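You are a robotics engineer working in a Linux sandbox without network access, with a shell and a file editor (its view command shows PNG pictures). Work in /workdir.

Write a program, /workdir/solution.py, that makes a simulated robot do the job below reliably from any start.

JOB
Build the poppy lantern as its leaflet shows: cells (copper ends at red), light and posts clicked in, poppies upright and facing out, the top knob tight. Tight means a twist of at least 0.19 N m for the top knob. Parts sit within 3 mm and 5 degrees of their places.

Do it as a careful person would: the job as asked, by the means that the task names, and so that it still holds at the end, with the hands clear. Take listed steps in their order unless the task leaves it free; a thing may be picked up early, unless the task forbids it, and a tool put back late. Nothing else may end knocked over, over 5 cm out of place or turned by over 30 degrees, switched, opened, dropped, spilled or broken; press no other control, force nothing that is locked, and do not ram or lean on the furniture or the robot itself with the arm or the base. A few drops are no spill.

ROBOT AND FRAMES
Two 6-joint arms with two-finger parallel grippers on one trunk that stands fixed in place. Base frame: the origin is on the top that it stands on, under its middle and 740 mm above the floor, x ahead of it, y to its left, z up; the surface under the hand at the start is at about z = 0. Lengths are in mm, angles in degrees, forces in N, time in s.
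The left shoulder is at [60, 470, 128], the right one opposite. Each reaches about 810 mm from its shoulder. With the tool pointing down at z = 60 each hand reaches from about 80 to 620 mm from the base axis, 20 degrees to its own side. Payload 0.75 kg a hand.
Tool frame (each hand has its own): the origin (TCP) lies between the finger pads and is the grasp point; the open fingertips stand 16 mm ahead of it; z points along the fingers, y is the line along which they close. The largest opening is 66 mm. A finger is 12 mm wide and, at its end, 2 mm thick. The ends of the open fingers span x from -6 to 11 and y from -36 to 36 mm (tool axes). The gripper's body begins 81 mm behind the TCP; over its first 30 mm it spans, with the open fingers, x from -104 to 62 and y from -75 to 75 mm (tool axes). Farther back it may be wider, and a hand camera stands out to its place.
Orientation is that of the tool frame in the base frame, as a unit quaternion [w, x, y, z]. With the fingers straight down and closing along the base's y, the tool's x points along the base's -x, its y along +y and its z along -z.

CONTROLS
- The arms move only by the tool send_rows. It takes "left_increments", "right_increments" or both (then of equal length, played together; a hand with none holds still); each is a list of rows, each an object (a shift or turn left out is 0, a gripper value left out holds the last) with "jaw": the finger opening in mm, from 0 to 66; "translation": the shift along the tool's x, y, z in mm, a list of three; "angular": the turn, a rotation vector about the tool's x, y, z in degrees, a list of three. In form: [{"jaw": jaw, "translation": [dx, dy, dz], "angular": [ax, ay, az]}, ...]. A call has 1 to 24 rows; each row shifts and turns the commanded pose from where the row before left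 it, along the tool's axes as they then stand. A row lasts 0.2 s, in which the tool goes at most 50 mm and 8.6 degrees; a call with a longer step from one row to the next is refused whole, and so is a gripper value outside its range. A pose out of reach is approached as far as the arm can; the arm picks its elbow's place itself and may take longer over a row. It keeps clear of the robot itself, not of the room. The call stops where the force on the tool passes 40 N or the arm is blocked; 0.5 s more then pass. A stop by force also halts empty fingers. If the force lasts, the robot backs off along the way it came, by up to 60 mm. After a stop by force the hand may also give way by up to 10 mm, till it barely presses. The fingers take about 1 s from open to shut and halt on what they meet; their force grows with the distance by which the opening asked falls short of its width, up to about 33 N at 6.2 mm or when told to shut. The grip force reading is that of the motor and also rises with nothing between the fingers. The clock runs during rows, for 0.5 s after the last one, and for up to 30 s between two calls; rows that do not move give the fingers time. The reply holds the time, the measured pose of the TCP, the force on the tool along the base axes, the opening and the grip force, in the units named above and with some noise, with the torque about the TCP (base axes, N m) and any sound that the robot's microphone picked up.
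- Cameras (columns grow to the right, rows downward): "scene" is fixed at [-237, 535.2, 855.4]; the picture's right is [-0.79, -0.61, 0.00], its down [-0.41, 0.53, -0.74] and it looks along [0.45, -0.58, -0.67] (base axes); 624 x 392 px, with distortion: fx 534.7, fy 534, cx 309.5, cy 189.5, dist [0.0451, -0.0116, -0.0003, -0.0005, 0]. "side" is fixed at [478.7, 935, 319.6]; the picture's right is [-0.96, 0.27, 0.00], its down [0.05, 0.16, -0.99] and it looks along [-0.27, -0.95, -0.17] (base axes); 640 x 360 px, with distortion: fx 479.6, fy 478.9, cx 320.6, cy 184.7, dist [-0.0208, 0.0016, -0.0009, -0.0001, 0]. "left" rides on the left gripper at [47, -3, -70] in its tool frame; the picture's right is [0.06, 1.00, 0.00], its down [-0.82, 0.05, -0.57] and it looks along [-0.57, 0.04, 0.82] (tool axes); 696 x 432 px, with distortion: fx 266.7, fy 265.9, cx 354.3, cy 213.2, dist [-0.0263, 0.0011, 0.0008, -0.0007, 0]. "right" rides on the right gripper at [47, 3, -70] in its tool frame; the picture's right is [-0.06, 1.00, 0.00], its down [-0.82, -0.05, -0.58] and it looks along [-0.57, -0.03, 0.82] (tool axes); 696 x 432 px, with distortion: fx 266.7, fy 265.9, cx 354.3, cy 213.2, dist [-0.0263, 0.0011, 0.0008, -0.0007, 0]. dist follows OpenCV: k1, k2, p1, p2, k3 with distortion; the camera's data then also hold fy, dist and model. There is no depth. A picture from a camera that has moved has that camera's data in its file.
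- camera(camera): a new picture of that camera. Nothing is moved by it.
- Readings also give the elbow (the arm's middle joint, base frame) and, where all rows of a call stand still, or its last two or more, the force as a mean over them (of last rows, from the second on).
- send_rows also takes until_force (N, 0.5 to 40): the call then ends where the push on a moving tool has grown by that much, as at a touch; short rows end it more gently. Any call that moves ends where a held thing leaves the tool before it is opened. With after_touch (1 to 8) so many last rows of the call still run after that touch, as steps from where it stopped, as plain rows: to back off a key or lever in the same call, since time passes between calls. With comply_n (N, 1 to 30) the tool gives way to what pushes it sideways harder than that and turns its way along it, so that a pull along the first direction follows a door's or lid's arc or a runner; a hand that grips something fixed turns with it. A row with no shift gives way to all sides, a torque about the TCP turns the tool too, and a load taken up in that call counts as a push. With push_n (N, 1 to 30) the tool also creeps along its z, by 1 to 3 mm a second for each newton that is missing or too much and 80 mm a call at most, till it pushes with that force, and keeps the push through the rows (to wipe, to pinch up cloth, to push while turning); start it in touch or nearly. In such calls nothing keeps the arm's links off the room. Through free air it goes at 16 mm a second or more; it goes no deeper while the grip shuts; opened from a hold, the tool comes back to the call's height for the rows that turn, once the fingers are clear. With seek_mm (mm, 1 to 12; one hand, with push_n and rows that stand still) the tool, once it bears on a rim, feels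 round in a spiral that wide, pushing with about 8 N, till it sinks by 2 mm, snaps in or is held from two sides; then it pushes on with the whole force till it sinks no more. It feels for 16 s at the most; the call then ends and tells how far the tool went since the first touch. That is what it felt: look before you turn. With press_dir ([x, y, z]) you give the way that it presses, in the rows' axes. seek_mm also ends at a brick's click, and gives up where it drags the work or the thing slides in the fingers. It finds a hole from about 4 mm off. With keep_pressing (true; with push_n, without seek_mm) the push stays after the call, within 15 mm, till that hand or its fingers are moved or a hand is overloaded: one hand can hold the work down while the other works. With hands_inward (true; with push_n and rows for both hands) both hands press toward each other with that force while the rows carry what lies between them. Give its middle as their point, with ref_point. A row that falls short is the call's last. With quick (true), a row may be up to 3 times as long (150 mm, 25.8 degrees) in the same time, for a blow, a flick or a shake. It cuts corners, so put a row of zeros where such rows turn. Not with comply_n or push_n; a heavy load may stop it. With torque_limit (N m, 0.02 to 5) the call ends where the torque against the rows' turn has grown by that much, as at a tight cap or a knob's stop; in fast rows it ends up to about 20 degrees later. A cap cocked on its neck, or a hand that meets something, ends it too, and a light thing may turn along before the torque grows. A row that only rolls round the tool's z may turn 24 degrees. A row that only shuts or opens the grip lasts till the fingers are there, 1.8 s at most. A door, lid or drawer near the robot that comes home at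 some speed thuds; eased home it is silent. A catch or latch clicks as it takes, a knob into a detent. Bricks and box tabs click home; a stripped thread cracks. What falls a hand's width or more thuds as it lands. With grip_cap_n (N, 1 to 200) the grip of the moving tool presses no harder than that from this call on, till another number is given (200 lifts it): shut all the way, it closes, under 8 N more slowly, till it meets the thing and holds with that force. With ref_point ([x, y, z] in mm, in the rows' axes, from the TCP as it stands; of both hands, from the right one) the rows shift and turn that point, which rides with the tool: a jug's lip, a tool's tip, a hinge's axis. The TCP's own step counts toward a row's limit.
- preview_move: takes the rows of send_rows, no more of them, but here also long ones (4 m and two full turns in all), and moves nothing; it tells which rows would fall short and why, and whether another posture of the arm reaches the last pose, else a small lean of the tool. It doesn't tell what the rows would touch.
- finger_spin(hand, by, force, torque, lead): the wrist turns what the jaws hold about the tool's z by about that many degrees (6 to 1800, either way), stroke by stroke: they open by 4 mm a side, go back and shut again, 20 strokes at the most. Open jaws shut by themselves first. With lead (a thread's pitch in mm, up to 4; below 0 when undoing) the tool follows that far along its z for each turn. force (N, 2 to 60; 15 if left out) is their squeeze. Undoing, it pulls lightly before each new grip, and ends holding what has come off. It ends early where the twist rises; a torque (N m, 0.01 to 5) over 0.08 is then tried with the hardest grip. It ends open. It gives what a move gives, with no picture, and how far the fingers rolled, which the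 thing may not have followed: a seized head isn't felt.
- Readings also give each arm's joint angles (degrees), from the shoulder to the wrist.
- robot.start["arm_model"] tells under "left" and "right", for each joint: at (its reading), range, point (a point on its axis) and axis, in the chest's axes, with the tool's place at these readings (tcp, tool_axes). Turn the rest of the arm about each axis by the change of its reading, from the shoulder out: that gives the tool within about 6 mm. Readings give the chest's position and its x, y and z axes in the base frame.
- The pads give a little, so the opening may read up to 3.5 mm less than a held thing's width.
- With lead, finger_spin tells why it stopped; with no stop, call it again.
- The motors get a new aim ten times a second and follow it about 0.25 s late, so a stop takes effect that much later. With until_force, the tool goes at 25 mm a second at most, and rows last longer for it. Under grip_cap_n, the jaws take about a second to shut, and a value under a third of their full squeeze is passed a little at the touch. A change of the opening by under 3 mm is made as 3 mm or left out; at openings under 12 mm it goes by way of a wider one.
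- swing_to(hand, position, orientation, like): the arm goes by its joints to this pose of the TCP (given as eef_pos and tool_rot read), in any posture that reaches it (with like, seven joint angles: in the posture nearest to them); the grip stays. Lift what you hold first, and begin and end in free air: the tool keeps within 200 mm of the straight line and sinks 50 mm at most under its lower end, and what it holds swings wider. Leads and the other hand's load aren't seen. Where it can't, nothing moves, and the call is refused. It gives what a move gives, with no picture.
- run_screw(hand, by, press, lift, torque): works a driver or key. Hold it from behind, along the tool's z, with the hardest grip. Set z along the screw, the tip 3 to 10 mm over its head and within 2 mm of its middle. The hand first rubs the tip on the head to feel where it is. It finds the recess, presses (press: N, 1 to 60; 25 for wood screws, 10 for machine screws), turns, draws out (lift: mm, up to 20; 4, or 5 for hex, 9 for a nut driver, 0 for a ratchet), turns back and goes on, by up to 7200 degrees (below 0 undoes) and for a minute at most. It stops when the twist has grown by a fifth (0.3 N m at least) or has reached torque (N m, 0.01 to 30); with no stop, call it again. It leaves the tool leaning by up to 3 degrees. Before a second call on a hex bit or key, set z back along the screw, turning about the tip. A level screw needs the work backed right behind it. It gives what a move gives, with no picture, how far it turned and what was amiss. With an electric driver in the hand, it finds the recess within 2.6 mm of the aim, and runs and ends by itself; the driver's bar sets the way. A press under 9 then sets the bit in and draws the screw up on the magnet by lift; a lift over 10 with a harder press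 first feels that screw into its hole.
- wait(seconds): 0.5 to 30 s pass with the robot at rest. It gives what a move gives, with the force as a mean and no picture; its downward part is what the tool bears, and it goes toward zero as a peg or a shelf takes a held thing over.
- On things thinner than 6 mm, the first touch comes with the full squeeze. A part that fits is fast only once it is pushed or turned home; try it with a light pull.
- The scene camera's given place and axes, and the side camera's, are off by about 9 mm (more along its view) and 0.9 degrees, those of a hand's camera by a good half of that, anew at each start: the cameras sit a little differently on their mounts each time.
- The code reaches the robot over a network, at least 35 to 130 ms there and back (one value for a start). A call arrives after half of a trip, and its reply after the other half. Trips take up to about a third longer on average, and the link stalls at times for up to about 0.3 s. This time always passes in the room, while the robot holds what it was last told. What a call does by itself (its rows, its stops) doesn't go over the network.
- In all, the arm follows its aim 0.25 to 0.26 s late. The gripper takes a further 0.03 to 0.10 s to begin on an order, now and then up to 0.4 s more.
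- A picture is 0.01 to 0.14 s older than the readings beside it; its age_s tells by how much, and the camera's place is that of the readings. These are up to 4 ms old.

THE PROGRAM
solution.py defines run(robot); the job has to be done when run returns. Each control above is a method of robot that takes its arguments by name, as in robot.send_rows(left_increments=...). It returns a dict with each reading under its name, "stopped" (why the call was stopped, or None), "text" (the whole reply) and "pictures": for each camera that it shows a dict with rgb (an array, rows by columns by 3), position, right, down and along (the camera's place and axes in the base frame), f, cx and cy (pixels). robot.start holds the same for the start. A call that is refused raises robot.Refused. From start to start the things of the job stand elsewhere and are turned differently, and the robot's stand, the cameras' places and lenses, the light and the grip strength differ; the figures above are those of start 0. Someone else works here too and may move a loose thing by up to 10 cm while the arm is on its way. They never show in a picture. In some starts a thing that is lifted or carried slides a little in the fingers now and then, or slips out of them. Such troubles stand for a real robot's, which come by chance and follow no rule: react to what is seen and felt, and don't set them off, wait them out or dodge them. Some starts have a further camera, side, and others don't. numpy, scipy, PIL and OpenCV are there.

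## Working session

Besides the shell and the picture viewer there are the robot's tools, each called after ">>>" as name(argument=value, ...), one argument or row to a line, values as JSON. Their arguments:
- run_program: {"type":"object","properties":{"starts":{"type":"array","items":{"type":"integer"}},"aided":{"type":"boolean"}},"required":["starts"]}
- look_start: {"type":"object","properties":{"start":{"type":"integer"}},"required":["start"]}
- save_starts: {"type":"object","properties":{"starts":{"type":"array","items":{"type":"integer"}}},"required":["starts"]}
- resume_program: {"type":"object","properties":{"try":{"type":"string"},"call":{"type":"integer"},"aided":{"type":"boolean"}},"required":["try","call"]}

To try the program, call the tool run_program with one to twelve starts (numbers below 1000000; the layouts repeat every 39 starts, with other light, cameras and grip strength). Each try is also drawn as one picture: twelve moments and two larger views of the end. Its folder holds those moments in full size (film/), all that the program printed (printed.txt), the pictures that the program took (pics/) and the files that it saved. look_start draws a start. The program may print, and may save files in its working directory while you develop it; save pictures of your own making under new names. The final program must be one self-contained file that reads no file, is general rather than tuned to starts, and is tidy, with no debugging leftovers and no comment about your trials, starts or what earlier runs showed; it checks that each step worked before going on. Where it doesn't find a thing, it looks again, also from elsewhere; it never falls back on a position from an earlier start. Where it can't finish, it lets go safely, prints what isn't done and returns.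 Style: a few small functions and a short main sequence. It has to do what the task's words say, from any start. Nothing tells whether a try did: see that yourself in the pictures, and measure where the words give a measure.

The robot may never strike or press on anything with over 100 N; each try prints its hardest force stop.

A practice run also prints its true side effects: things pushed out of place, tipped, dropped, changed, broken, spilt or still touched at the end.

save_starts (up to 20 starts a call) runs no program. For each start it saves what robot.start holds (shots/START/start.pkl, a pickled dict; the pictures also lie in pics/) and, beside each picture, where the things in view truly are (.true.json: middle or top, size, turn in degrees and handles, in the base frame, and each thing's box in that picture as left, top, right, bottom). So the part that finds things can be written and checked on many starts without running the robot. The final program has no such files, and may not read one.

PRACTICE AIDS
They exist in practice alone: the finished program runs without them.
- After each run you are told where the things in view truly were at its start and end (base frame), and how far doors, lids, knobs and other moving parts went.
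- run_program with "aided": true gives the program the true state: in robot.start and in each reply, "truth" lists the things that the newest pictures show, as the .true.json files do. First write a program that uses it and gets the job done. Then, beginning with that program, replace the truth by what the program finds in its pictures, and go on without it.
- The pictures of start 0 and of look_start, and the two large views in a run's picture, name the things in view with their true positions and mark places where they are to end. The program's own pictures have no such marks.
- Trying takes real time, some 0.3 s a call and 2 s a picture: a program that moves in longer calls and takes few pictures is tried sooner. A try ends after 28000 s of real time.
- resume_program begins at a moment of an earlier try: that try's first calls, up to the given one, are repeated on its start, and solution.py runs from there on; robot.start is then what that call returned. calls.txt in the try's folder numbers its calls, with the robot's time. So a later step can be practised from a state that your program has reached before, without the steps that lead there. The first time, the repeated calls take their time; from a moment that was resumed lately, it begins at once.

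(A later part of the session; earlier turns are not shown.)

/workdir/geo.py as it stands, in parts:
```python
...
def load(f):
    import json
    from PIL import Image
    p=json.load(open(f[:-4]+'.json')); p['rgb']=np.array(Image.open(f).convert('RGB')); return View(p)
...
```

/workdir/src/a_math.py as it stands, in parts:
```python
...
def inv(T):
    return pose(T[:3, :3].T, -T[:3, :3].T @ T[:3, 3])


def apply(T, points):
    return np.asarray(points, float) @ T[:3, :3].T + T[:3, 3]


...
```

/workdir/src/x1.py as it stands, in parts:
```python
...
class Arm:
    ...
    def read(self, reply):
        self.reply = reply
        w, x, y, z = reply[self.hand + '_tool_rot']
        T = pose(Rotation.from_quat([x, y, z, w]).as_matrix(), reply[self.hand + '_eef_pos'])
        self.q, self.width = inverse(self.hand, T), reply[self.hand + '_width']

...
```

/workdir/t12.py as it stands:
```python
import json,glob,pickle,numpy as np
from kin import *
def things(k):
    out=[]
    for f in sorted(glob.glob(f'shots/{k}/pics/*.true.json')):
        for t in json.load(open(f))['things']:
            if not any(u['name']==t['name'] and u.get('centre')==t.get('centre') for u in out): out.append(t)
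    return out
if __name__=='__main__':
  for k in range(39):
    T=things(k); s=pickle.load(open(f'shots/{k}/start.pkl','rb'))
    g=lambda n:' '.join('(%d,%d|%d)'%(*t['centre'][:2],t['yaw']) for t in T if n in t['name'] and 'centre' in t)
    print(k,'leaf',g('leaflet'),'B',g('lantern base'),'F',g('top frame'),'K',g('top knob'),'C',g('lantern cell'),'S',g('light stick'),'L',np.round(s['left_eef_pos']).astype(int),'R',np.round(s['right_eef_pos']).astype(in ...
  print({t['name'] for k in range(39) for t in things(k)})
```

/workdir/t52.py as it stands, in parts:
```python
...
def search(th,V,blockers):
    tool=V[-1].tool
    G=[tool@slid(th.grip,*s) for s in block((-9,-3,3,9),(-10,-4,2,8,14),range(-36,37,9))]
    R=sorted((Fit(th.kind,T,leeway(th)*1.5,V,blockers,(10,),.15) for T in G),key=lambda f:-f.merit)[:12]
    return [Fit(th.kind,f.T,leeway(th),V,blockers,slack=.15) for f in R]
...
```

```bash
cd /workdir && cat src/h_bench.py src/x_dev.py src/y6.py
```

```text
# ---------------------------------------------------------------- moving about and looking

PARK = {'left': shift(300, 400, 300) @ DOWN, 'right': shift(320, -400, 290) @ DOWN}
OVERVIEW = {'right': [(330, -420, 90), (290, -300, 90), (340, -200, 90), (210, -90, 90), (180, -130, -90),
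                      (340, -190, -90), (280, -280, -90)],
            'left': [(330, 140, -90), (200, 80, -90), (280, 60, 90)]}
SIGHTS = {'right': [(360, -430), (170, -330), (360, -230), (170, -170), (330, -60)],
          'left': [(170, 0), (360, 40), (250, 120)]}
UNSEEN = Kind('unseen', [block((60, 700), (-400, 400), (0, 130)), block((200, 700), (-600, 600), (0, 130)),
                         block((530, 800), (-600, 700), (0, 280)), block((-400, 900), (-900, -560), (0, 900))], step=999)
BEYOND = Kind('beyond', [block((150, 800), (250, 800), (0, 70)), block((520, 800), (200, 800), (0, 280))], step=999)
SEATS = {(STAND, POST): [(shift(0, y, 19), 12) for y in POST_SOCKETS],
         (RACK, PANE): [(shift(x, 0, 5.5), 14) for x in RACK_SLOTS],
         (BASE, CELL): [(shift(0, y, 36) @ turn('y', -7), 15) for y in (-26, 26)],
         (BASE, STICK): [(shift(z=26.5), 12)],
         (BASE, POST): [(Q @ shift(46, 46, 26), 12) for Q in QUARTERS],
         (BASE, PANE): [(Q @ shift(46, 0, 27), 102) for Q in QUARTERS],
         (BASE, FRAME): [(shift(z=120.4), 9)],
         (BASE, ROOF): [(shift(z=126.6), 27)],
         (BASE, KNOB): [(shift(z=167.5), 3)]}
COUNTS = {CELL: 2, STICK: 1, POST: 4, PANE: 4, FRAME: 1, ROOF: 1, KNOB: 1}
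FAR = 3, 3, 1.5, .4, .4, 4
SPREADS = {BASE: FLAT, STAND: FAR, RACK: FAR, FRAME: FAR, ROOF: FAR, KNOB: (3, 3, 1.5, .3, .3, 10),
           CELL: (3, 3, 2, .01, 4, 4), STICK: (3, 3, 3, 4, 4, 12), POST: (1.5, 1.5, .7, .8, .8, 3),
           PANE: (1, 1, .5, .4, 1.5, 1)}
NUDGES = 2.3 * block(range(-2, 3), range(-2, 3), (-1, 0, 1))


def ground(thing):
    """Puts a cell or the stick that seems to be sunk in the table level onto it."""
    rest = {CELL: 7, STICK: 9.7}.get(thing.kind)
    if rest and thing.middle[2] < rest + 1.5:
        thing.T = shift(z=rest - .5 - thing.middle[2]) @ thing.T


def view_pose(point, distance, bearing, slope, roll, aside):
    """The tool pose whose camera sees a point from that bearing and slope, so many degrees aside of the tool's z."""
    return (shift(*point) @ turn('z', bearing) @ turn('y', slope) @ DOWN @ turn('z', roll) @ shift(z=-distance)
            @ turn('y', aside) @ shift(-47, 0, 70))


class Bench:
    """The two arms, and what is known of the things on the table."""

    def __init__(self, robot):
        self.robot, self.arms = robot, [Arm(robot, 'right'), Arm(robot, 'left')]
        self.things, self.rng = [Thing(UNSEEN, np.eye(4))], np.random.default_rng(0)
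        self.surveys = self.setbacks = 0

    def other(self, arm):
        return self.arms[arm is self.arms[0]]

    def of_kind(self, kind):
        return [t for t in self.things if t.kind is kind]

    def besides(self, thing):
        return [t for t in self.things if t is not thing]

    def empty_seats(self, kind, carriers, apart_from=None):
        seats = [Seat(carrier, place, depth) for carrier in self.things if carrier.kind in carriers
                 for place, depth in SEATS.get((carrier.kind, kind), ())]
        taken = [t.T[:3, 3] for t in self.of_kind(kind) if t is not apart_from]
        return [seat for seat in seats if all(norm(place - seat.T[:3, 3]) > 10 for place in taken)]

    def reach(self, arm, T, dive=0):
        """Moves the tool to T, if there is a free way and room to go so far down from there; tells whether it did."""
        goal, other = arm.solve(T), arm_balls(self.other(arm), self.other(arm).q)
        if goal is None or ball_gap(column(arm, T, dive), other) < 15:
            return False
        way = Space(arm, self.things, other).route(goal, hand_balls(arm.width, arm.load))
        if way:
            arm.glide(way)
        return bool(way)

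    def retire(self, arm):
        if arm.adrift:
            arm.resync()
        return self.reach(arm, PARK[arm.hand])

    def go(self, arm, T, dive):
        """Moves the tool to T, to go so far down from there; the other arm makes way if need be."""
        if not (self.reach(arm, T, dive) or self.retire(self.other(arm)) and self.reach(arm, T, dive)):
            raise Trouble(f'the {arm.hand} arm has no free way')

    def park(self):
        for arm in [arm for arm in self.arms if not self.retire(arm)]:
            self.retire(arm)

    def viewpoints(self, arm, point, count, distances, slopes, asides=(16, 16), dive=0):
        """Tool poses, with their joint angles, that show the point and leave the other arm room to dive."""
        space, found = Space(arm, self.things, column(self.other(arm), self.other(arm).T, dive)), []
        body = hand_balls(arm.width if arm.load else OPEN, arm.load)
        for _ in range(100 * count):
            T = view_pose(point, *self.rng.uniform(*np.transpose([distances, (-180, 180), slopes, (-60, 60), asides])))
            q = arm.solve(T)
            if q is not None and space.gap(q, body) > 25:
                eye = (T @ arm.mount)[:3, 3]
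                if not any(t.kind.hides(apply(inv(t.T), eye), apply(inv(t.T), [point]))[0]
                           for t in self.things if t.kind is not UNSEEN):
                    found.append((T, q))
            if len(found) == count:
                break
        return found

    def tour(self, arm, poses):
        """Pictures from those of these tool poses that the arm gets to."""
        return [arm.peek() for T in poses if self.reach(arm, T)]

    def overview(self, arm):
        self.park()
        views = self.tour(arm, (shift(x, y, 270) @ turn('z', yaw) @ DOWN for x, y, yaw in OVERVIEW[arm.hand]))
        arm.wood = table_tone(views)
        return views

    def circle(self, arm, point, count=8):
        """Pictures of a point from postures that differ as much as they can."""
        choice = self.viewpoints(arm, point, 150, (200, 330), (0, 50))
        chosen = sorted(choice, key=lambda c: travel(c[1], arm.q))[:1]
        while len(chosen) < min(count, len(choice)):
            chosen.append(max(choice, key=lambda c: min(travel(c[1], q) for _, q in chosen)))
        return self.tour(arm, (T for T, _ in sorted(chosen, key=lambda c: -c[1][5])))

    def roam(self, arm):
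        """Pictures of the arm's side of the table, from places drawn afresh."""
        self.park()
        choices = (self.viewpoints(arm, np.array([x, y, 0]), 6, (300, 400), (0, 40)) for x, y in SIGHTS[arm.hand])
        return self.tour(arm, (min(choice, key=lambda c: travel(c[1], arm.q))[0] for choice in choices if choice))

    def learn_arms(self):
        """Calibrates the arms on the base; returns the pictures that show the whole table."""
        views, close = [], []
        for attempt in range(3):
            for arm in self.arms:
                views += self.overview(arm)
                (_, base), = Chart([v for v in views if v.arm is self.arms[0]], *TABLE).places_like(LOOKS[BASE], 1)
                close += self.circle(arm, base[:3, 3] + 21 * UP)
            if calibrate(self.arms, views + close, base):
                return views
        raise Trouble('the cameras could not be calibrated')

    def riders(self, carrier):
        return [t for t in self.things if t.seat and t.seat.carrier is carrier]

    def fixtures(self, thing):
        """The parts that are fitted to a thing for good and show well."""
        return [t for t in self.riders(thing) if t.home and t.kind in (POST, FRAME, ROOF)]

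    def shape(self, thing):
        parts = [(t.kind, t.seat.place) for t in self.fixtures(thing)]
        return assembly([(thing.kind, np.eye(4))] + parts) if parts else thing.kind

    def blockers(self, thing, viewer=None):
        """What may hide a thing."""
        hands = [Thing(hand_kind(round(arm.width)), arm.T) for arm in self.arms if arm is not viewer]
        loads = [Thing(arm.load.kind, arm.T @ arm.load.grip) for arm in self.arms if arm.load not in (None, thing)]
        return [t for t in self.besides(thing) if t not in self.fixtures(thing)] + hands + loads

    def move(self, thing, T):
        for rider in self.riders(thing):
            rider.T = T @ inv(thing.T) @ rider.T
        thing.T = T

    def locate(self, thing, views, scale=1.):
        """Corrects a thing's pose by these pictures; tells whether they show it."""
        shape, spread, blockers = self.shape(thing), scale * np.array(SPREADS[thing.kind]), self.blockers(thing)
        guesses = [thing.T]
        if thing.kind is PANE and scale == 1:
            guesses += [thing.seat.T @ shift(x) @ turn('y', lean) for x in (-4, 0, 4) for lean in (-3, 0, 3)]
        fit = best_fit(shape, guesses, spread, views, blockers, shaken=8 // len(guesses))
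        log('  locate', thing.kind.name, fit.score, fit.seen, untwist(inv(thing.T) @ fit.T))  #dev
        if fit.score < .62 and scale == 1:
            nudged = [shift(*thing.middle + (x, y, 0)) @ turn('z', angle) @ shift(*-thing.middle) @ thing.T
                      for x, y, angle in spread[0] * NUDGES]
            wide = wide_fit(shape, nudged, spread, views, blockers, 14)
            log('  wide', wide.score, wide.seen, untwist(inv(thing.T) @ wide.T))  #dev
            fit = wide if wide.score > fit.score + .04 and wide.seen > .7 * fit.seen else fit
        if fit.score < .5 or fit.seen < 20:
            return False
        self.move(thing, fit.T)
        ground(thing)
        return True

    def count(self, kind):
        return len(self.of_kind(kind) + [arm for arm in self.arms if arm.load and arm.load.kind is kind])

    def search_seats(self, kind, carriers, views):
        """Looks in the empty seats of these carriers for missing things of a kind."""
        found = []
        for seat in self.empty_seats(kind, carriers) if self.count(kind) < COUNTS[kind] else ():
            guesses = [seat.T @ turn('y', lean) for lean in ((-3, 0, 3) if kind is PANE else (0,))]
            near = best_views(kind, seat.T, views, self.things)
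            fit = best_fit(kind, guesses, SPREADS[kind], near, self.things, shaken=2, reaches=(5, 3, 2.5))
            log('  seat', kind.name, seat.carrier.kind.name, fit.score, fit.seen)  #dev
            found += [(fit.score, Thing(kind, fit.T, seat))] * int(fit.score > .42)
        found = [thing for _, thing in sorted(found, key=lambda pair: -pair[0])][:COUNTS[kind] - self.count(kind)]
        self.things += found
        return found

    def find_carrier(self, kind, chart):
        """Finds the base, the stand or the rack, which takes along what it carries."""
        for known in self.of_kind(kind):
            if not self.locate(known, best_views(kind, known.T, chart.views, self.besides(known))):
                riders = [(t.kind, t.seat.place) for t in self.riders(known)]
                for found in find(kind, chart, [], riders=riders):
                    twins = [found.T @ Q for Q in QUARTERS[::2 if kind is RACK else 4]]
                    self.move(known, max(twins, key=lambda T: T[:3, 0] @ known.T[:3, 0]))
        if not self.of_kind(kind):
            riders = [(PANE, place) for place, _ in SEATS.get((kind, PANE), ()) if kind is RACK]
            self.things += find(kind, chart, self.things, riders=riders)

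    def take_stock(self, views):
        """Finds in these pictures the carriers and all parts that lie loose."""
        chart = Chart(views, *TABLE)
        self.things = [t for t in self.things if t.kind not in (UNSEEN, *COUNTS) or t.seat and t.seat.carrier]
        if not self.things:
            self.things = [Thing(WALL, shift(y=table_edge(chart))), Thing(BEYOND, np.eye(4))]
        for kind in BASE, STAND, RACK:
            self.find_carrier(kind, chart)
        if not self.of_kind(LEAFLET):
            self.things += find(LEAFLET, chart, self.things)
        self.search_seats(POST, (STAND,), views)
        panes = self.search_seats(PANE, (RACK,), views)
        poppies = [facing(pane, views, self.besides(pane)) for pane in panes]
        for pane, poppy in zip(panes, poppies):
            pane.orient(poppy + np.mean(poppies))
        for kind in ROOF, FRAME, KNOB, CELL, STICK, POST:
            if self.count(kind) < COUNTS[kind]:
                self.things += find(kind, chart, self.things, COUNTS[kind] - self.count(kind))
        for thing in self.things:
            ground(thing)
        for t in self.things: log(t.kind.name, t.middle, heading(t.T[:2, 0]), t.T[:3, 2], facing(t, views, self.besides(t))) if not t.home else 0  #dev
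        keep('stock', views, self.things)  #dev

    def survey(self):
        """Finds everything on the table anew; the first time, calibrates the arms too."""
        self.park()
        self.things.append(Thing(UNSEEN, np.eye(4)))
        self.take_stock([view for arm in self.arms for view in self.roam(arm)] if self.surveys else self.learn_arms())
        self.surveys += 1

    def surveyed(self):
        """Whether everything is found, or at least the base, with more looking unlikely to help."""
        complete = all(self.count(kind) == COUNTS.get(kind, 1) for kind in (*LOOKS, PANE))
        return complete or self.surveys > 3 and self.of_kind(BASE)


import pickle, time, traceback, io, os, sys
np.set_printoptions(suppress=True, linewidth=250, precision=2)
REC = []; NOTES = []
def log(*a):
    s = ' '.join(str(np.round(x, 2) if isinstance(x, (float, np.floating)) else x) for x in a)
    print(' '.join(s.replace('[ ', '[').replace('[ ', '[').replace('[ ', '[').split()).rjust(0) if not s.startswith(' ') else ' ' + ' '.join(s.split()).replace('[ ', '['), flush=True)
class Spy:
    def __init__(s, robot): s.robot, s.start, s.Refused, s.n, s.known, s.where, s.tcp = robot, robot.start, robot.Refused, 0, set(robot.start), {}, {}; s.cells = {}; s.track(robot.start)
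    def track(s, r):
        for h in 'left', 'right':
            if h + '_eef_pos' in r: s.tcp[h] = np.array(r[h + '_eef_pos'])
        for t in r.get('truth') or []:
            if 'centre' not in t or t['name'].split()[-1] not in 'base pane frame roof cell stick post knob rack stand'.split(): continue
            c = np.array(t['centre'], float); old = s.where.setdefault(t['name'], []); full = len(old) >= {'poppy pane': 4, 'grooved post': 4, 'lantern cell': 2}.get(t['name'], 1)
            d = min((norm(c - o) for o in old), default=1e3)
            if t['name'] == 'lantern cell' and 33 < c[2] < 42 and min(norm(c - p) for p in s.tcp.values()) > 60: s.cells[tuple((c[:2] / 25).round())] = t
            if d > 8:
                if full and c[2] < 110 and min(norm(c - p) for p in s.tcp.values()) > 110 and norm(c[:2] - s.where.get('lantern base', [np.zeros(3)])[-1][:2]) > 75 * (t['name'] != 'lantern base') - 1: log('TRUTH moved', t['name'], min(old, key=lambda o: norm(c - o)), '->', c, 'tilt', t['tilt'], 'call', s.n)
                old.append(c)
    def __getattr__(s, name):
        def call(**k):
            r = getattr(s.robot, name)(**k); s.n += 1; s.last = r
            if name == 'camera': s.track(r)
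            else: s.track({a: b for a, b in r.items() if a != 'truth'})
            extra = {a: b for a, b in r.items() if a not in s.known and a not in ('truth', 'taken') and 'allow a turn' not in a and 'mean force' not in a and not a.startswith('stopped in')}
            if extra or r.get('stopped'): log('   CALL', s.n, name, str(r.get("stopped"))[:60] + str(r.get("stopped"))[115:260], *extra.values())
            return r
        return call
def keep(tag, views, items):
    REC.append((tag, [(cv2.imencode('.png', v.rgb)[1], v.arm.hand, v.T.copy(), v.tool.copy(), v.focus, v.centre, v.dist, v.arm.width, v.arm.wood, v.arm.mount, [(k.name, g) for k, g in v.load]) for v in views], [(t.kind.name, t.T.copy()) for t in items]))
ALL = {k.name: k for k in list(globals().values()) if isinstance(k, Kind)}
STATES = {}
def checkpoint(B):
    pack = lambda t: t and dict(kind=t.kind.name, T=t.T, grip=t.grip, home=t.home, front=t.front, tries=t.tries, hops=t.hops, seat=t.seat and (t.seat.carrier and t.seat.carrier.kind.name, t.seat.place, t.seat.depth))
    STATES[B.robot.n] = dict(things=[pack(t) for t in B.things], arms=[dict(offsets=a.offsets, mount=a.mount, wood=a.wood, aim=a.aim, lead=a.lead, adrift=a.adrift, load=pack(a.load)) for a in B.arms])
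def restore(B, st):
    def unpack(d):
        if d is None: return None
        t = Thing(ALL[d['kind']], d['T'], d['seat']); t.grip, t.home, t.front, t.tries = d['grip'], d['home'], d.get('front', .5), d.get('tries', 0); t.hops = d.get('hops', 0); return t
    B.things = [unpack(d) for d in st['things']]
    for t in B.things:
        if t.seat: t.seat = Seat(t.seat[0] and B.of_kind(ALL[t.seat[0]])[0], *t.seat[1:])
    for a, d in zip(B.arms, st['arms']): a.__dict__.update(d, load=unpack(d['load']))
    for a in B.arms: a.look()
    B.surveys = 1
job = run
def run(robot):
    spy = Spy(robot)
    try: main(spy)
    except Exception: traceback.print_exc(file=sys.stdout)
    for t in spy.cells.values(): log('CELL', t['centre'], t['tilt'], t['foot_top_z'], t['yaw'])
    pickle.dump(REC, open('rec.pkl', 'wb')); pickle.dump(STATES, open('states.pkl', 'wb'))
    for _ in range(30): print(' ' * 90)
def main(robot):
    B = Builder(robot); restore(B, pickle.load(open('/workdir/runs/027_start12/states.pkl', 'rb'))[718])
    arm = B.arms[0]; thing = arm.load; base, = B.of_kind(BASE)
    _, G, seat, twin = Planner(B, thing).plan(B.empty_seats(KNOB, (BASE,), thing))
    B.go(arm, shift(z=28) @ seat.T @ twin @ inv(thing.grip), 33)
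    def truth(tag):
        B.other(arm).look(); t = {t['name']: t for t in robot.last['truth']}
        log('T', tag, np.subtract(t['top knob']['centre'], t['top frame']['centre']) + (0, 0, 146), t['top knob']['tilt'], 'mine', apply(arm.T @ thing.grip, (0, 0, 15.5)) - seat.T[:3, 3] * (1, 1, 0), 'axis', (arm.T @ thing.grip)[:2, 2] * 57, 'base axis', base.T[:2, 2] * 57, 'q', arm.q)
    for k in range(3):
        B.sight(arm, seat); truth('sight')
    T = seat.T @ twin @ inv(thing.grip)
    for z in 20, 10, 5.5:
        arm.settle(shift(z=z) @ T, apply(thing.grip, (0, 0, 0)), .4); truth(z)
    views = [B.other(arm).view, arm.look()]; keep('sight', views, [base]); B.check_grip(arm, views); truth('again')
```

```bash
cd /workdir && cat zs.sh pr.sh; grep -n "PICK\|PLACE\|Setback\|CALL\|BLOCKED" runs/027_start8/printed.txt | cut -c1-260 | head -50
```

```text
#!/bin/bash
# zs.sh RUN kind : descents as z/height/Fz
awk -v k="$2" '/^PICK/{on=($2==k)} on' /workdir/runs/$1/printed.txt | python -c "
import sys,re
out=''
for l in sys.stdin:
    n=[float(x) for x in re.findall(r'-?\d+\.?\d*',l)]; w=l.split()
    if not w: continue
    if w[0] in('PLACE','BLOCKED'): out+=('\n' if w[0]=='PLACE' else ' B\n')
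    elif w[0]=='z': out+=' %d/%.0f/%.0f'%(n[0],n[6],n[9])+('(%.1f,%.1f)'%(n[4],n[5]) if n[9]>9 else '')
    elif w[0]=='seek': out+=' SEEK/%.0f/%.0f'%(n[5],n[8])
    elif 'snap' in l or 'click' in l: out+=' *'
print(out)"
#!/bin/bash
# pr.sh RUN : one line per pick/place
python - "$@" <<'P'
import sys,re
for r in sys.argv[1:]:
    out='== '+r
    for l in open(f'/workdir/runs/{r}/printed.txt'):
        n=[float(x) for x in re.findall(r'-?\d+\.?\d*',l)]; w=l.split()
        if not w: continue
        if w[0]=='PICK': out+=' |%d %s %s%d'%(n[-1],w[1][:5],w[-7+1][:1] if 0 else ('L' if ' left ' in l else 'R'),n[0])+('' if 'True' in l else '~')
        elif w[0]=='PLACE': out+=' >%d'%n[0]+('' if 'True' in l else '~')
        elif w[0] in('locate','fine','placed') and n[0]>.62 and max(map(abs,n[2:5]))<2.5 and max(map(abs,n[5:8]))<4: pass
        elif w[0] in('locate','fine','placed','wide','slid?'): out+=' %s%d'%({'locate':w[1][0],'fine':'g','placed':'P','wide':'W','slid?':'S'}[w[0]],100*n[0])+('(%.0f,%.0f)'%(max(map(abs,n[2:5])),max(map(abs,n[5:8]))) if max(map(abs,n[2:5]))>2.5 or max(map(abs,n[5:8]))>4 else '')
        elif w[0]=='seek': out+=' seek%.0f'%n[5]
        elif w[0]=='open': out+=' @%.0f'%n[5]
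        elif w[0]=='facing': out+=' f%d'%(100*n[0]) if n[0]<.1 else ''
        elif w[0]=='stroke': out+='.'
        elif w[0]=='roll' and n[2]>.3: out+=' M%.2f'%n[2]
        elif w[0]=='CALL' and ('snap' in l or 'click' in l): out+=' *'
        elif w[0]=='CALL' and ('sank' in l or w[3]=='None' and w[4].startswith('[')): pass
        elif w[0] in('CALL','TRUTH','Setback:','BLOCKED','REPLAN','Giving','The','Traceback','KNOB','Not','Done','CELL') or 'Error' in w[0] or 'Trouble' in w[0]: out+=' <'+l.strip()[:150]+'>'
    print(out)
P
51:PICK cell right lean 1.11 True call 66
64:PLACE lean 6.44 True call 78
81: CALL 97 send_rows None snap
84:PICK cell right lean 21.99 True call 100
95:PLACE lean 6.94 True call 111
118: CALL 134 send_rows None snap
121:PICK light stick right lean 46.61 True call 137
124: CALL 142 send_rows None row 3 (row 3: the arm would meet the robot's body; short by 4.0 mm and 0.0 degrees)
125:Setback: the right arm could not follow.
157:PICK light stick right lean 47.09 True call 171
160: CALL 176 send_rows None row 4 (row 4: the arm would meet the robot's body; short by 4.0 mm and 0.0 degrees)
161:Setback: the right arm could not follow.
194:PICK light stick right lean 46.92 True call 202
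197: CALL 207 send_rows None row 3 (row 3: the arm would meet the robot's body; short by 4.0 mm and 0.0 degrees)
198:Setback: the right arm could not follow.
229:PICK light stick right lean 60.85 True call 232
232:Setback: the light stick is not where it was.
264:PICK light stick right lean 46.98 True call 260
267: CALL 265 send_rows None row 4 (row 4: the arm would meet the robot's body; short by 4.0 mm and 0.0 degrees)
268:Setback: the right arm could not follow.
298:PICK light stick right lean 47.73 True call 290
301:Setback: the light stick is not where it was.
332:PICK light stick right lean 49.46 True call 319
340: CALL 328 send_rows None row 4 (row 4: the arm would meet the robot's body; short by 4.0 mm and 0.0 degrees)
341:Setback: the right arm could not follow.
374:PICK light stick right lean 50.0 True call 352
391: CALL 371 send_rows None row 2 (row 2: the arm would meet the robot's body; short by 4.0 mm and 0.0 degrees)
392:Setback: the right arm could not follow.
426:PICK light stick right lean 47.38 True call 396
429: CALL 401 send_rows None row 3 (row 3: the arm would meet the robot's body; short by 4.0 mm and 0.0 degrees)
430:Setback: the right arm could not follow.
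462:PICK light stick right lean 46.92 True call 425
465: CALL 430 send_rows None row 3 (row 3: the arm would meet the robot's body; short by 5.0 mm and 0.0 degrees)
466:Setback: the right arm could not follow.
```

```bash
cd /workdir && ./zs.sh 027_start0 cell | cut -c1-330 | head -40
```

```text
 7/6/5 4/5/10(0.0,-2.5) 1/5/23(0.1,-2.5) -2/5/29(0.2,-2.4) SEEK/5/14 SEEK/5/12 B

 7/5/6 4/5/17(-0.8,-4.9) 1/5/22(-0.8,-4.9) -2/5/29(-0.8,-4.9) SEEK/5/14 SEEK/5/10 B

 7/5/5 4/4/8 1/3/18(-1.1,-4.1) -2/3/24(-1.1,-4.2) -5/3/31(-1.1,-4.1) SEEK/4/10 SEEK/3/15 B

 7/7/4 4/5/4 1/1/4 -2/-2/7 -5/-3/8 -8/-3/12(0.5,1.4)
 7/6/4 4/5/8 1/4/11(-0.2,-3.8) -2/1/12(-0.4,-3.3) * -5/-1/14(-0.5,-3.1)
 7/5/5 4/5/10(0.1,-4.5) 1/3/11(0.4,-4.1) -2/1/13(0.2,-4.1) * -5/-1/15(0.1,-3.8)
```

```bash
cd /workdir && sed -n 52,175p runs/027_start0/printed.txt | grep -v settle | cut -c1-220; sed -n 140,143p runs/027_start8/calls.txt | cut -c1-600
```

```text
 facing 0.75
 locate cell 0.71 146.93 [0.03 -0.04 -0.22 -0. 0.03 0.12]
 down [-0.08 0.28 -0.31] [-0.44 0.68 -0.05] F [0.3 1.5 5.3] w 24.5 0.1
 shut [-0.1 -0.07 -0.04] [-0.02 0.38 -0.54] F [0.8 1.4 5.2] w 13.0 32.3
 up [0.14 -0.14 -0.27] [-0.22 0.16 0.28] F [0.9 1.1 -7.3] w 13.0 33.1
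 grip 0.72 59.05 [-0.48 -0.09 -0.03 0. 0.58 0.24]
 fine 0.72 57.29 [-0.47 -0.11 -0.01 0.01 0.54 0.47]
 facing 0.0
PLACE lean 7.42 True call 79
 locate base 0.68 689.53 [-0.14 0.39 -0.31 -0.07 0.24 0.12]
 anchor left 0.68 406.19 [-0.36 0.36 -0.58 -0.15 0.07 0.12]
 anchor right 0.68 282.32 [0.42 -0.35 0.32 0.03 0.07 -0.11]
 grip 0.62 102.15 [0.43 -0.23 -1.88 0.15 -5.43 0.13]
 slid? 0.67 98.39 [0.48 -0.3 -1.9 -0.18 -5.73 -0.04]
 fine 0.67 98.36 [0.51 -0.4 -1.91 -0.16 -5.79 -0.09]
 facing 0.08
 hook 1.25 -0.95 [-0.24 0.31 0.07] [0.08 -0.06 8.48] F [-1.3 -4.9 4.5] w 12.8 33.3
 hook 1.05 -2.7 [-0.24 0.31 0.07] [0.08 0.44 8.48] F [-3.8 -8.7 3.2] w 12.8 32.8
 hook 0.56 -3.96 [-0.4 0.32 0.06] [-0.7 1.24 7.09] F [-2.2 -6.7 1.4] w 12.8 33.5
 z 7 [-0.47 0.43 -0.09] [-0.39 -2.46 5.59] F [0. -6.8 5.2] w 12.8 32.8
 z 4 [-0.47 0.43 -0.09] [0.01 -2.47 5.09] F [-1.3 -6.7 10.5] w 12.8 32.9
 z 1 [-0.24 0.33 -0.09] [0.11 -2.46 4.98] F [-1.9 -9.3 23. ] w 12.8 33.0
 z -2 [-0.09 0.16 -0.11] [0.21 -2.37 4.97] F [-2.8 -13.3 29.2] w 13.0 33.0
 CALL 96 send_rows None [-3.3, -4.5, 0.0]
 seek [0.11 0.39 -0.91] [-3.53 -6.72 5.07] F [-6.2 -16.2 13.6] w 13.0 32.6
 CALL 97 send_rows None [-6.3, -5.0, -0.3]
 seek [1.82 -0.63 -0.35] [-10.16 -11.73 4.8 ] F [0.5 -4.3 12.1] w 13.0 33.0
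BLOCKED
PLACE lean 13.38 True call 101
 locate base 0.44 616.27 [3.39 -3.95 0.58 -0.09 0.02 1.29]
 wide 0.69 591.26 [5.76 -5.87 0.13 0.04 0.13 1.46]
 anchor left 0.71 381.54 [-0.36 0.44 -0.45 -0.06 0.02 0.07]
 anchor right 0.65 209.71 [0.42 -0.44 0.32 0.08 0.05 -0.06]
 grip 0.61 117.75 [1.14 -0.7 1.11 0.02 4.2 0.04]
 slid? 0.67 116.62 [1.15 -0.98 1.09 -0.01 4.19 -0.18]
 fine 0.69 116.76 [1.17 -1.11 1.09 -0.03 4.16 -0.44]
 facing 0.49
 hook 2.41 -2 [-0.21 0.07 -0.15] [-0.53 -0.6 8.17] F [-3.7 -9.5 3.9] w 12.8 33.5
 hook 1.65 -4.35 [-0.68 0.25 -0.14] [-0.81 0.59 6.19] F [-3.7 -11.7 0.9] w 12.8 32.9
 hook 0.49 -5.54 [-0.75 0.35 -0.22] [-0.52 0.59 5.79] F [-4. -12.6 1.8] w 12.8 32.9
 z 7 [-0.84 0.28 -0.3 ] [-0.95 -5.09 4.99] F [-3.9 -10.3 6.4] w 12.8 33.5
 z 4 [-0.84 0.26 -0.14] [-0.85 -4.89 4.79] F [-1.9 -8.9 16.9] w 13.0 32.3
 z 1 [-0.84 0.26 -0.14] [-0.75 -4.89 4.79] F [-3.6 -12.8 22.2] w 13.0 32.9
 z -2 [-0.68 0.26 -0.23] [-0.75 -4.89 4.69] F [-3.1 -13.5 29.4] w 13.0 33.2
 CALL 117 send_rows None [-3.3, -5.4, 0.1]
 seek [0.06 0.21 -1.28] [-4.11 -9.94 5.07] F [-5. -15.2 14. ] w 13.0 33.0
 CALL 118 send_rows None [1.4, -0.7, 0.1]
 seek [0.8 0.49 0.15] [-2.69 -10.83 5.25] F [-5.2 -0.3 10.3] w 12.8 32.4
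BLOCKED
PLACE lean 9.24 True call 122
 locate base 0.62 585.95 [3.28 -2.39 0.08 -0.09 -0.18 1.33]
 anchor left 0.7 353.72 [1.42 0.43 -0.15 -0.05 0.08 0.17]
 anchor right 0.5 216.93 [0.19 -0.53 0.18 0.04 -0.09 -0.13]
 grip 0.63 99.5 [-1.13 -0.36 -0.16 -0. 2.17 0.15]
 fine 0.64 100.77 [-1.26 -0.62 -0.24 0. 2.26 -0.02]
 facing 0.22
 hook 1.42 -1.12 [-0.27 0.1 -0.07] [-0.84 -0.61 8.63] F [-0.4 -4.1 2.2] w 12.8 33.5
 hook 1.67 -3.48 [-0.51 0.19 -0.07] [-1.33 0.29 7.03] F [-3. -9.8 -0.5] w 12.8 33.2
 hook 0.81 -4.99 [-0.74 0.29 -0.23] [-1.33 0.29 6.74] F [-4.7 -13.2 1.4] w 12.8 33.0
 z 7 [-0.98 0.38 -0.22] [-1.5 -4.66 4.85] F [-1.7 -8.7 4.8] w 12.8 33.4
 z 4 [-0.91 0.3 -0.14] [-1.09 -4.16 3.55] F [-2.2 -7.1 8.2] w 12.8 33.5
 z 1 [-0.91 0.3 -0.14] [-1.09 -4.06 3.45] F [-2.5 -7.7 18.1] w 12.8 32.8
 z -2 [-0.83 0.21 -0.15] [-1.09 -4.16 3.44] F [-2.9 -10.6 24.4] w 12.8 32.9
 z -5 [-0.6 0.12 -0.15] [-1.09 -4.06 3.33] F [-3.2 -12.5 30.7] w 12.8 33.3
 CALL 140 send_rows None [-1.3, -1.5, 0.0]
 seek [-1.09 -0.03 -0.17] [-2.58 -5.46 3.55] F [4.5 14. 10. ] w 12.8 33.3
 CALL 141 send_rows None [0.2, -0.1, -0.2]
 seek [-2.22 0.06 -0.82] [-2.36 -5.57 3.4 ] F [-1.5 -8.4 14.9] w 12.8 32.9
BLOCKED
PLACE lean 13.87 False call 145
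 z 7 [-0.09 0.12 0.06] [-0.01 0.18 7.22] F [0.2 -0.2 4. ] w 12.8 32.5
 z 4 [-0.08 0.13 -0.02] [-0.32 -0.32 4.82] F [0.8 0.6 3.7] w 12.8 33.7
 z 1 [-0.09 0.14 -0.1 ] [-0.12 -0.12 0.82] F [0.7 0.4 4.4] w 12.8 33.0
 z -2 [0. 0.21 -0. ] [-0.12 0.48 -2.08] F [3. 4.7 7.1] w 12.8 33.1
 z -5 [0.16 0.05 -0.02] [0.08 0.88 -2.59] F [1. 1.3 8.4] w 13.0 33.2
 z -8 [0.4 -0.02 -0.19] [0.48 1.38 -2.8 ] F [1.7 1.6 12. ] w 12.8 32.7
 open [0.48 -0.12 -0.04] [0.88 1.48 -2.61] F [2.7 4.8 0.9] w 24.8 0.0
PICK cell right lean 0.0 True call 157
 locate cell 0.73 83.63 [0.07 1.26 -1.28 0. -2.14 -0.27]
 facing 0.75
 locate cell 0.7 171.27 [-0.19 0.09 -1.39 -0. 0.49 0.07]
 down [-0.22 -0.19 -0.2 ] [-0.44 -0.22 1.77] F [0.7 1.6 3.8] w 24.8 0.1
 shut [-0.3 0.05 -0.2 ] [-0.85 -0.02 -0.22] F [-3.3 -8. 3.9] w 12.8 32.9
 up [-0.86 0.62 -0.38] [-2.45 -0.88 -6.48] F [2.5 4.3 -7.8] w 12.8 33.2
 grip 0.71 67.17 [-0.38 0.06 -1.47 0.01 -0.08 -0.01]
 fine 0.71 67.17 [-0.39 0.09 -1.49 -0. -0.09 0.01]
 facing 0.0
PLACE lean 7.29 True call 167
 locate base 0.7 629.01 [0.49 -1.15 -0.61 -0.06 -0.07 -0.66]
 anchor left 0.67 392.76 [-0.31 0.48 -0.91 0.05 0.1 0.14]
 anchor right 0.75 236.12 [0.3 -0.53 0.48 0.01 -0.08 -0.14]
 grip 0.65 99.41 [-0.22 -0.06 -0.14 -0.07 0.81 -0.05]
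 fine 0.65 99.0 [-0.18 -0.17 -0.18 -0.07 0.85 0.15]
 facing 0.22
 hook 2.18 -1.88 [-0.36 0.21 0.12] [0.18 -1.42 8.47] F [-2.3 -9.6 0. ] w 12.8 33.1
 hook 2.39 -4.88 [-0.52 0.21 0.12] [0.01 0.68 8.37] F [-4.1 -13. 0.6] w 12.8 32.6
 hook 0.33 -5.91 [-0.69 0.21 -0.04] [0.11 0.67 8.28] F [-3.6 -14.8 2.2] w 12.8 32.8
 z 7 [-0.93 0.31 0.03] [-0.29 -4.97 6.29] F [-3.5 -11.4 4.2] w 12.8 32.8
 z 4 [-0.93 0.31 0.03] [-0.18 -4.57 4.89] F [-2.6 -9.2 7.8] w 12.8 33.0
 z 1 [-0.76 0.3 -0.05] [-0.18 -3.78 3.68] F [-1.5 -6.8 10.9] w 12.8 33.1
 z -2 [-0.6 0.3 0.11] [-0.37 -3.28 1.27] F [-1.5 -5.2 12.3] w 12.8 32.6
 CALL 186 send_rows None snap
 z -5 [-0.6 0.29 -0.05] [-0.47 -3.08 -0.93] F [-1.8 -6.1 14.5] w 13.0 32.4
 open [-0.69 0.21 -0.04] [-0.46 -3.08 -1.23] F [0.5 -0.7 1. ] w 24.8 0.1
PICK cell right lean 0.75 True call 189
 locate cell 0.75 83.99 [-0.33 -0.26 -1.5 -0.01 1.3 -0.99]
 facing 0.75
 locate cell 0.72 171.47 [0.06 -0.05 -1.25 0.01 -0.52 0.11]
 down [-0.55 0.07 -0.31] [-0.27 0.79 0.25] F [-0.4 1.6 4.9] w 24.8 0.0
 shut [-0.39 0.06 -0.47] [-0.78 0.6 -0.76] F [0.5 2.6 5.2] w 12.8 32.6
140 295.9 s camera
141 297.5 s send_rows
142 298.6 s send_rows
143 300.1 s wait
```

```bash
cd /workdir && cat dev.py show.py; ls runs/027_start8 runs/027_start8/film
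```

```text
# dev helpers: import the modules of src/ as one namespace
import glob,pickle,time,sys
log=lambda *a: None
keep=checkpoint=log
exec(''.join(open(f).read() for f in sorted(glob.glob('/workdir/src/[a-w]_*.py'))))
np.set_printoptions(suppress=True,linewidth=200,precision=2)
from geo import gam,save,grid
from t12 import things as true_things
class Rb:
    def __init__(s,start): s.start=start
def run15(k):
    st,log=pickle.load(open(f'runs/015_start{k}/log.pkl','rb')); arms={h:Arm(Rb(st),h) for h in('right','left')}
    V=[]
    for tag,h,p,r,tr in log:
        v=View(arms[h],p); v.tag=tag; V.append(v)
    T={}
    for l in [st['truth']]+[l[4] for l in log]:
        for t in l or []:
            if 'centre' in t:
                g=T.setdefault(t['name'],[]); g[:]=[u for u in g if norm(np.subtract(u['centre'],t['centre']))>12]+[t]
    return arms,V,T
S15=[1,3,8,11,13,16,17,20,22,24,26,27]
def draw(v,items,c=None,rad=None,out=400,g=.7,things=()):
    """overlay of (kind,T) items; crop about the world point c"""
    if c is None: s=out/696; p=np.array([347.5,215.5]); W,H=out,int(432*s)
    else:
        C=apply(inv(v.T),c); p=v.pixels(C)[0]; s=out/(2*rad*v.focus[0]/max(C[2],20)); W=H=out
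    im=gam(cv2.warpAffine(v.rgb,np.array([[-s,0,W/2+s*p[0]],[0,-s,H/2+s*p[1]]]),(W,H),flags=cv2.INTER_CUBIC),g)
    for n,(kind,T) in enumerate(items):
        oth=[Thing(a,b) for a,b in items if b is not T]+list(things)
        for q in v.outline(kind,T,oth)[0]: cv2.circle(im,tuple(((np.array([W,H])/2-s*(q-p))*16).astype(int).tolist()),12,[(0,255,0),(0,255,255),(255,255,0),(255,0,255)][n%4],-1,cv2.LINE_AA,4)
    return im
def from_truth(T):
    out=[]
    for name,L in T.items():
        for t in L:
            name=t['name']; c=np.array(t['centre'],float); Y=turn('z',t['yaw']); P=shift(*c)@Y
            if name=='lantern base': out.append(Thing(BASE,P@shift(z=-c[2])))
            elif name=='top frame': out.append(Thing(FRAME,P@shift(z=-24)))
            elif name=='lantern roof': out.append(Thing(ROOF,P@shift(z=-c[2])))
            elif name=='top knob': out.append(Thing(KNOB,P@shift(z=-15)))
            elif name=='grooved post': out.append(Thing(POST,P@shift(z=-46)))
            elif name=='poppy pane': out.append(Thing(PANE,P@turn('z',-90)@shift(z=-46)))
            elif name=='lantern cell': out.append(Thing(CELL,P))
            elif name=='light stick': out.append(Thing(STICK,P@turn('y',t['tilt'])@shift(z=-24)))
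    ps=[t for t in out if t.kind is POST]
    if len(ps)==4:
        c=np.mean([t.T[:3,3] for t in ps],0); d=max(ps,key=lambda t:t.T[1,3]).T[:3,3]-c
        out.append(Thing(STAND,shift(c[0],c[1])@turn('z',heading(d)-90)))
    ps=[t for t in out if t.kind is PANE]
    if len(ps)==4:
        c=np.mean([t.T[:3,3] for t in ps],0); out.append(Thing(RACK,shift(c[0],c[1])@turn('z',heading(ps[0].T[:3,0]))))
    return out
def cal15(k):
    arms,V,T=run15(k); x=pickle.load(open('v/cal15.pkl','rb'))[k]
    for h,y in(('right',x[:12]),('left',x[12:24])): arms[h].offsets=y[:6]; arms[h].mount=MOUNT[h]@twist(y[6:])
    for v in V: v.place()
    return arms,V,from_truth(T)
KINDS={k.name:k for k in (BASE,CELL,STICK,POST,PANE,FRAME,ROOF,KNOB,STAND,RACK)}
class _A: pass
def mk(v):
    w=View.__new__(View); w.rgb=cv2.imdecode(v[0],1); w.arm=_A(); w.arm.hand,w.T,w.tool,w.focus,w.centre,w.dist,wd,w.arm.wood,w.arm.mount=v[1:10]; w.fingers=hand_kind(round(wd)); w.width=wd; w.load=v[10] and [(KINDS[n],g) for n,g in v[10]] if len(v)>10 else []; return w
def rec(name):
    return [(tag,[mk(v) for v in V],[(KINDS.get(n),T) for n,T in I]) for tag,V,I in pickle.load(open(f'runs/{name}/rec.pkl','rb'))]
# show.py RUN tag kind first count [radius] [size] [cols] [z]: overlay crops
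from dev import *
run,tag,name,first,count=sys.argv[1:6]; a=[float(x) for x in sys.argv[6:]]+[None]*4; rad,size,cols=a[0] or 80,int(a[1] or 400),int(a[2] or 4)
P=[r for r in rec(run) if r[0] in tag.split(',') and r[2] and r[2][0][0] and r[2][0][0].name.startswith(name)]; print(len(P),[p[0] for p in P][int(first):][:int(count)])
ims=[]
for tag,V,I in P[int(first):][:int(count)]:
    I=[i for i in I if i[0]]; c=apply(I[0][1],I[0][0].middle if a[3] is None else (0,0,a[3]))
    ims+=[draw(v,I,c,rad,size,.6) for v in V]
save('v/a.png',grid(ims,cols))
runs/027_start8:
calls.txt
film
film.png
pics
printed.txt
rec.pkl
solution.py
states.pkl

runs/027_start8/film:
00_0s.png
01_37s.png
02_65s.png
03_108s.png
04_169s.png
05_243s.png
06_305s.png
07_435s.png
08_565s.png
09_775s.png
10_908s.png
11_1068s.png
```

```bash
cd /workdir && OMP_NUM_THREADS=1 python show.py 027_start0 blocked,grip cell 1 6 45 380 4
```

```text
11 ['grip', 'blocked', 'grip', 'blocked', 'grip', 'blocked']
```

View /workdir/v/a.png

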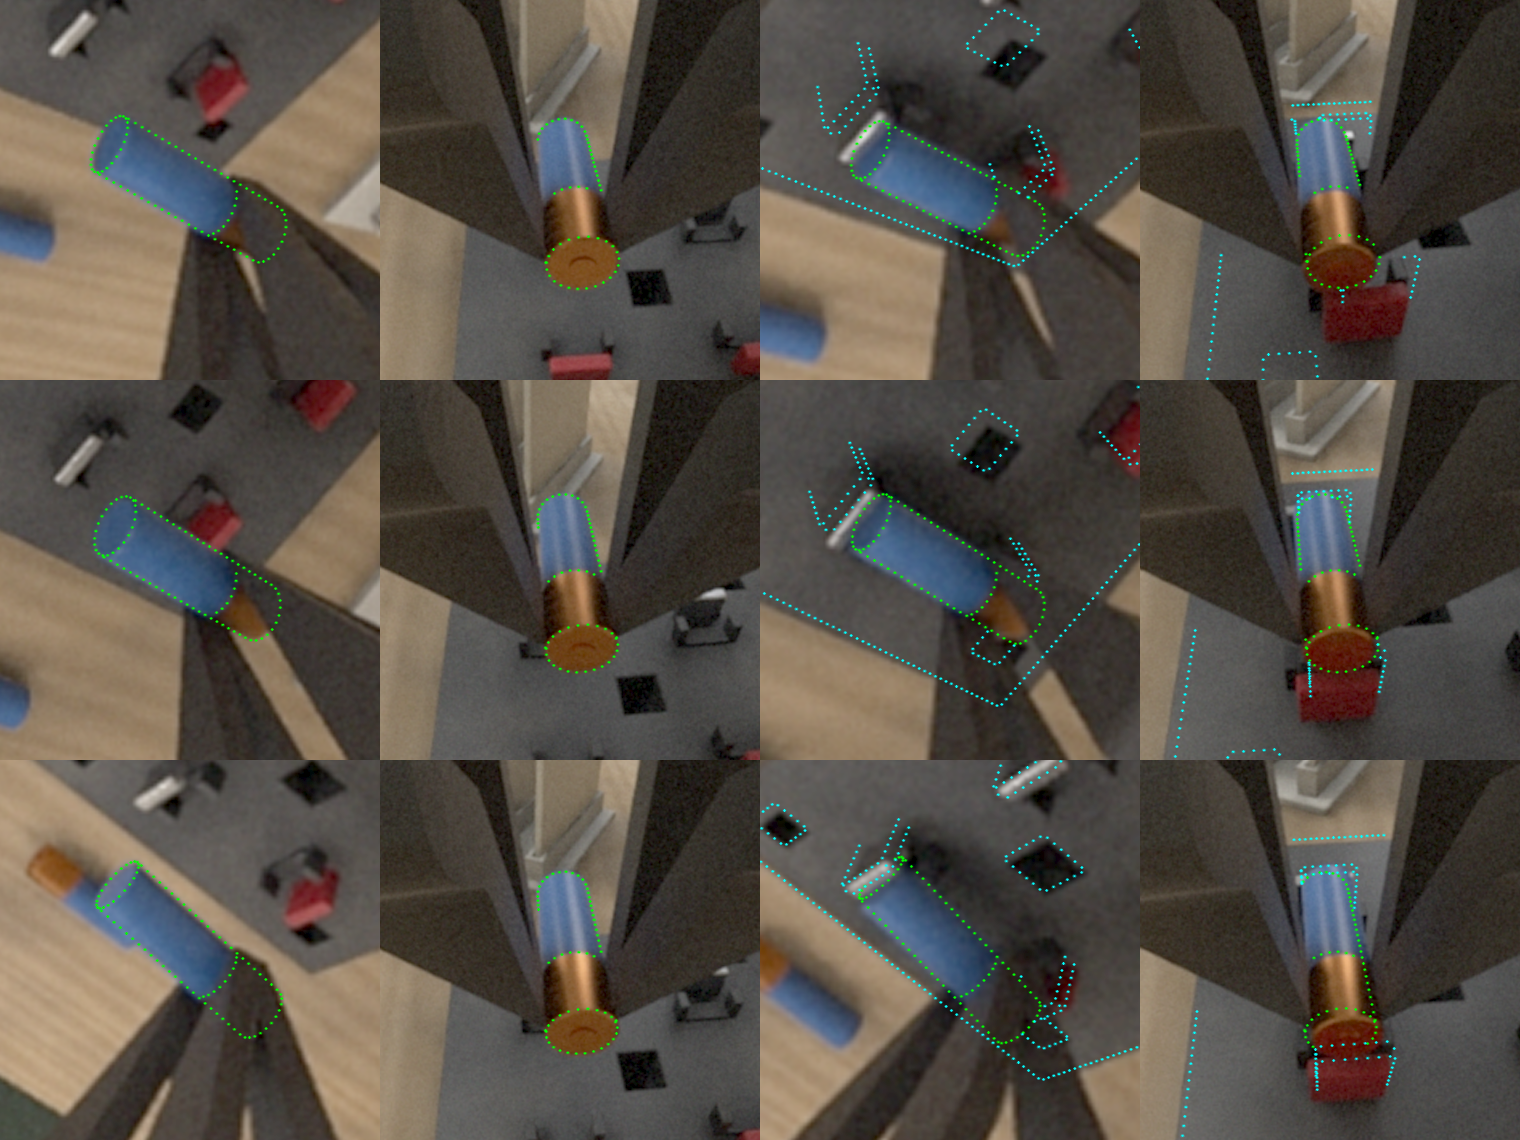

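```bash
cd /workdir && cat > t67.py <<'E'
from dev import *
import os,re
for r in sorted(os.listdir('runs')):
    if not r.startswith(('025','026','027')): continue
    S=pickle.load(open(f'runs/{r}/states.pkl','rb')); L=open(f'runs/{r}/printed.txt').read()
    out=[]
    ks=sorted(S)
    for k in ks:
        for a in S[k]['arms']:
            if a['load'] and a['load']['kind']=='cell':
                m=re.search(r'PLACE lean (\S+) (\w+) call %d\n(.*?)(?=PICK|PLACE)'%k,L,re.S)
                if not m or m[2]=='False': continue
                G=inv(a['load']['grip']); tip=apply(G,[(-1.5,0,15),(8.8,0,15)])
                b=m[3]; res='B' if 'BLOCKED' in b else 'R' if 'REPLAN' in b else 'seek' if 'seek' in b else 'ok'
                hs=[[float(x) for x in re.findall(r'-?\d+\.?\d*',l)] for l in b.split('\n') if l.startswith(' z ')]
                out.append('%s x%.0f..%.0f r%.0f l%.0f%s'%(res,tip[:,0].min(),tip[:,0].max(),np.hypot(*tip[:,1:].mean(0)),float(m[1]),' h%.0f'%hs[-1][6] if hs and res!='ok' else ''))
    print(r,' | '.join(out))
E
OMP_NUM_THREADS=1 python t67.py
```

```text
025_start10 ok x-6..4 r6 l7 | ok x-6..5 r5 l7
025_start13 ok x-5..5 r4 l7 | ok x-4..6 r4 l6
025_start2 ok x-6..5 r5 l7 | ok x-5..5 r4 l5
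025_start6 
025_start7 ok x-5..5 r5 l6 | ok x-6..4 r3 l7
025_start9 ok x-5..5 r4 l7 | ok x-7..3 r5 l6
026_start13 ok x-5..5 r4 l6 | ok x-6..5 r5 l5
026_start14 ok x-6..4 r5 l7 | ok x-6..4 r5 l7
026_start15 ok x-5..5 r5 l7 | ok x-5..5 r5 l8
026_start18 ok x-5..6 r5 l8 | ok x-6..4 r6 l7
026_start19 ok x-6..4 r5 l7 | ok x-12..-2 r4 l8
026_start21 ok x-6..4 r5 l8 | ok x-6..4 r5 l7
026_start23 ok x-5..5 r5 l6 | ok x-6..4 r5 l9
026_start6 ok x-5..6 r5 l7 | ok x-5..5 r5 l8
027_start0 B x8..18 r4 l7 h5 | B x8..18 r4 l13 h5 | B x7..17 r4 l9 h3 | ok x-4..6 r3 l7 | ok x-5..5 r4 l12
027_start1 ok x-6..4 r5 l7 | ok x-4..6 r4 l7
027_start11 B x-18..-8 r4 l8 h3 | B x-18..-8 r2 l6 h6 | B x-17..-7 r4 l11 h5 | ok x-6..4 r6 l10 | ok x-7..3 r4 l8
027_start12 ok x-4..7 r6 l8 | ok x-5..5 r5 l8
027_start3 ok x-7..3 r5 l9 | ok x-5..6 r5 l8
027_start4 ok x-4..6 r5 l8 | B x12..22 r1 l25 h0 | B x13..23 r2 l26 h0 | B x12..21 r2 l31 h-0 | ok x-4..6 r4 l9
027_start5 ok x-5..6 r5 l7 | ok x-3..7 r5 l7
027_start8 ok x-6..4 r5 l6 | ok x-5..5 r5 l7
```

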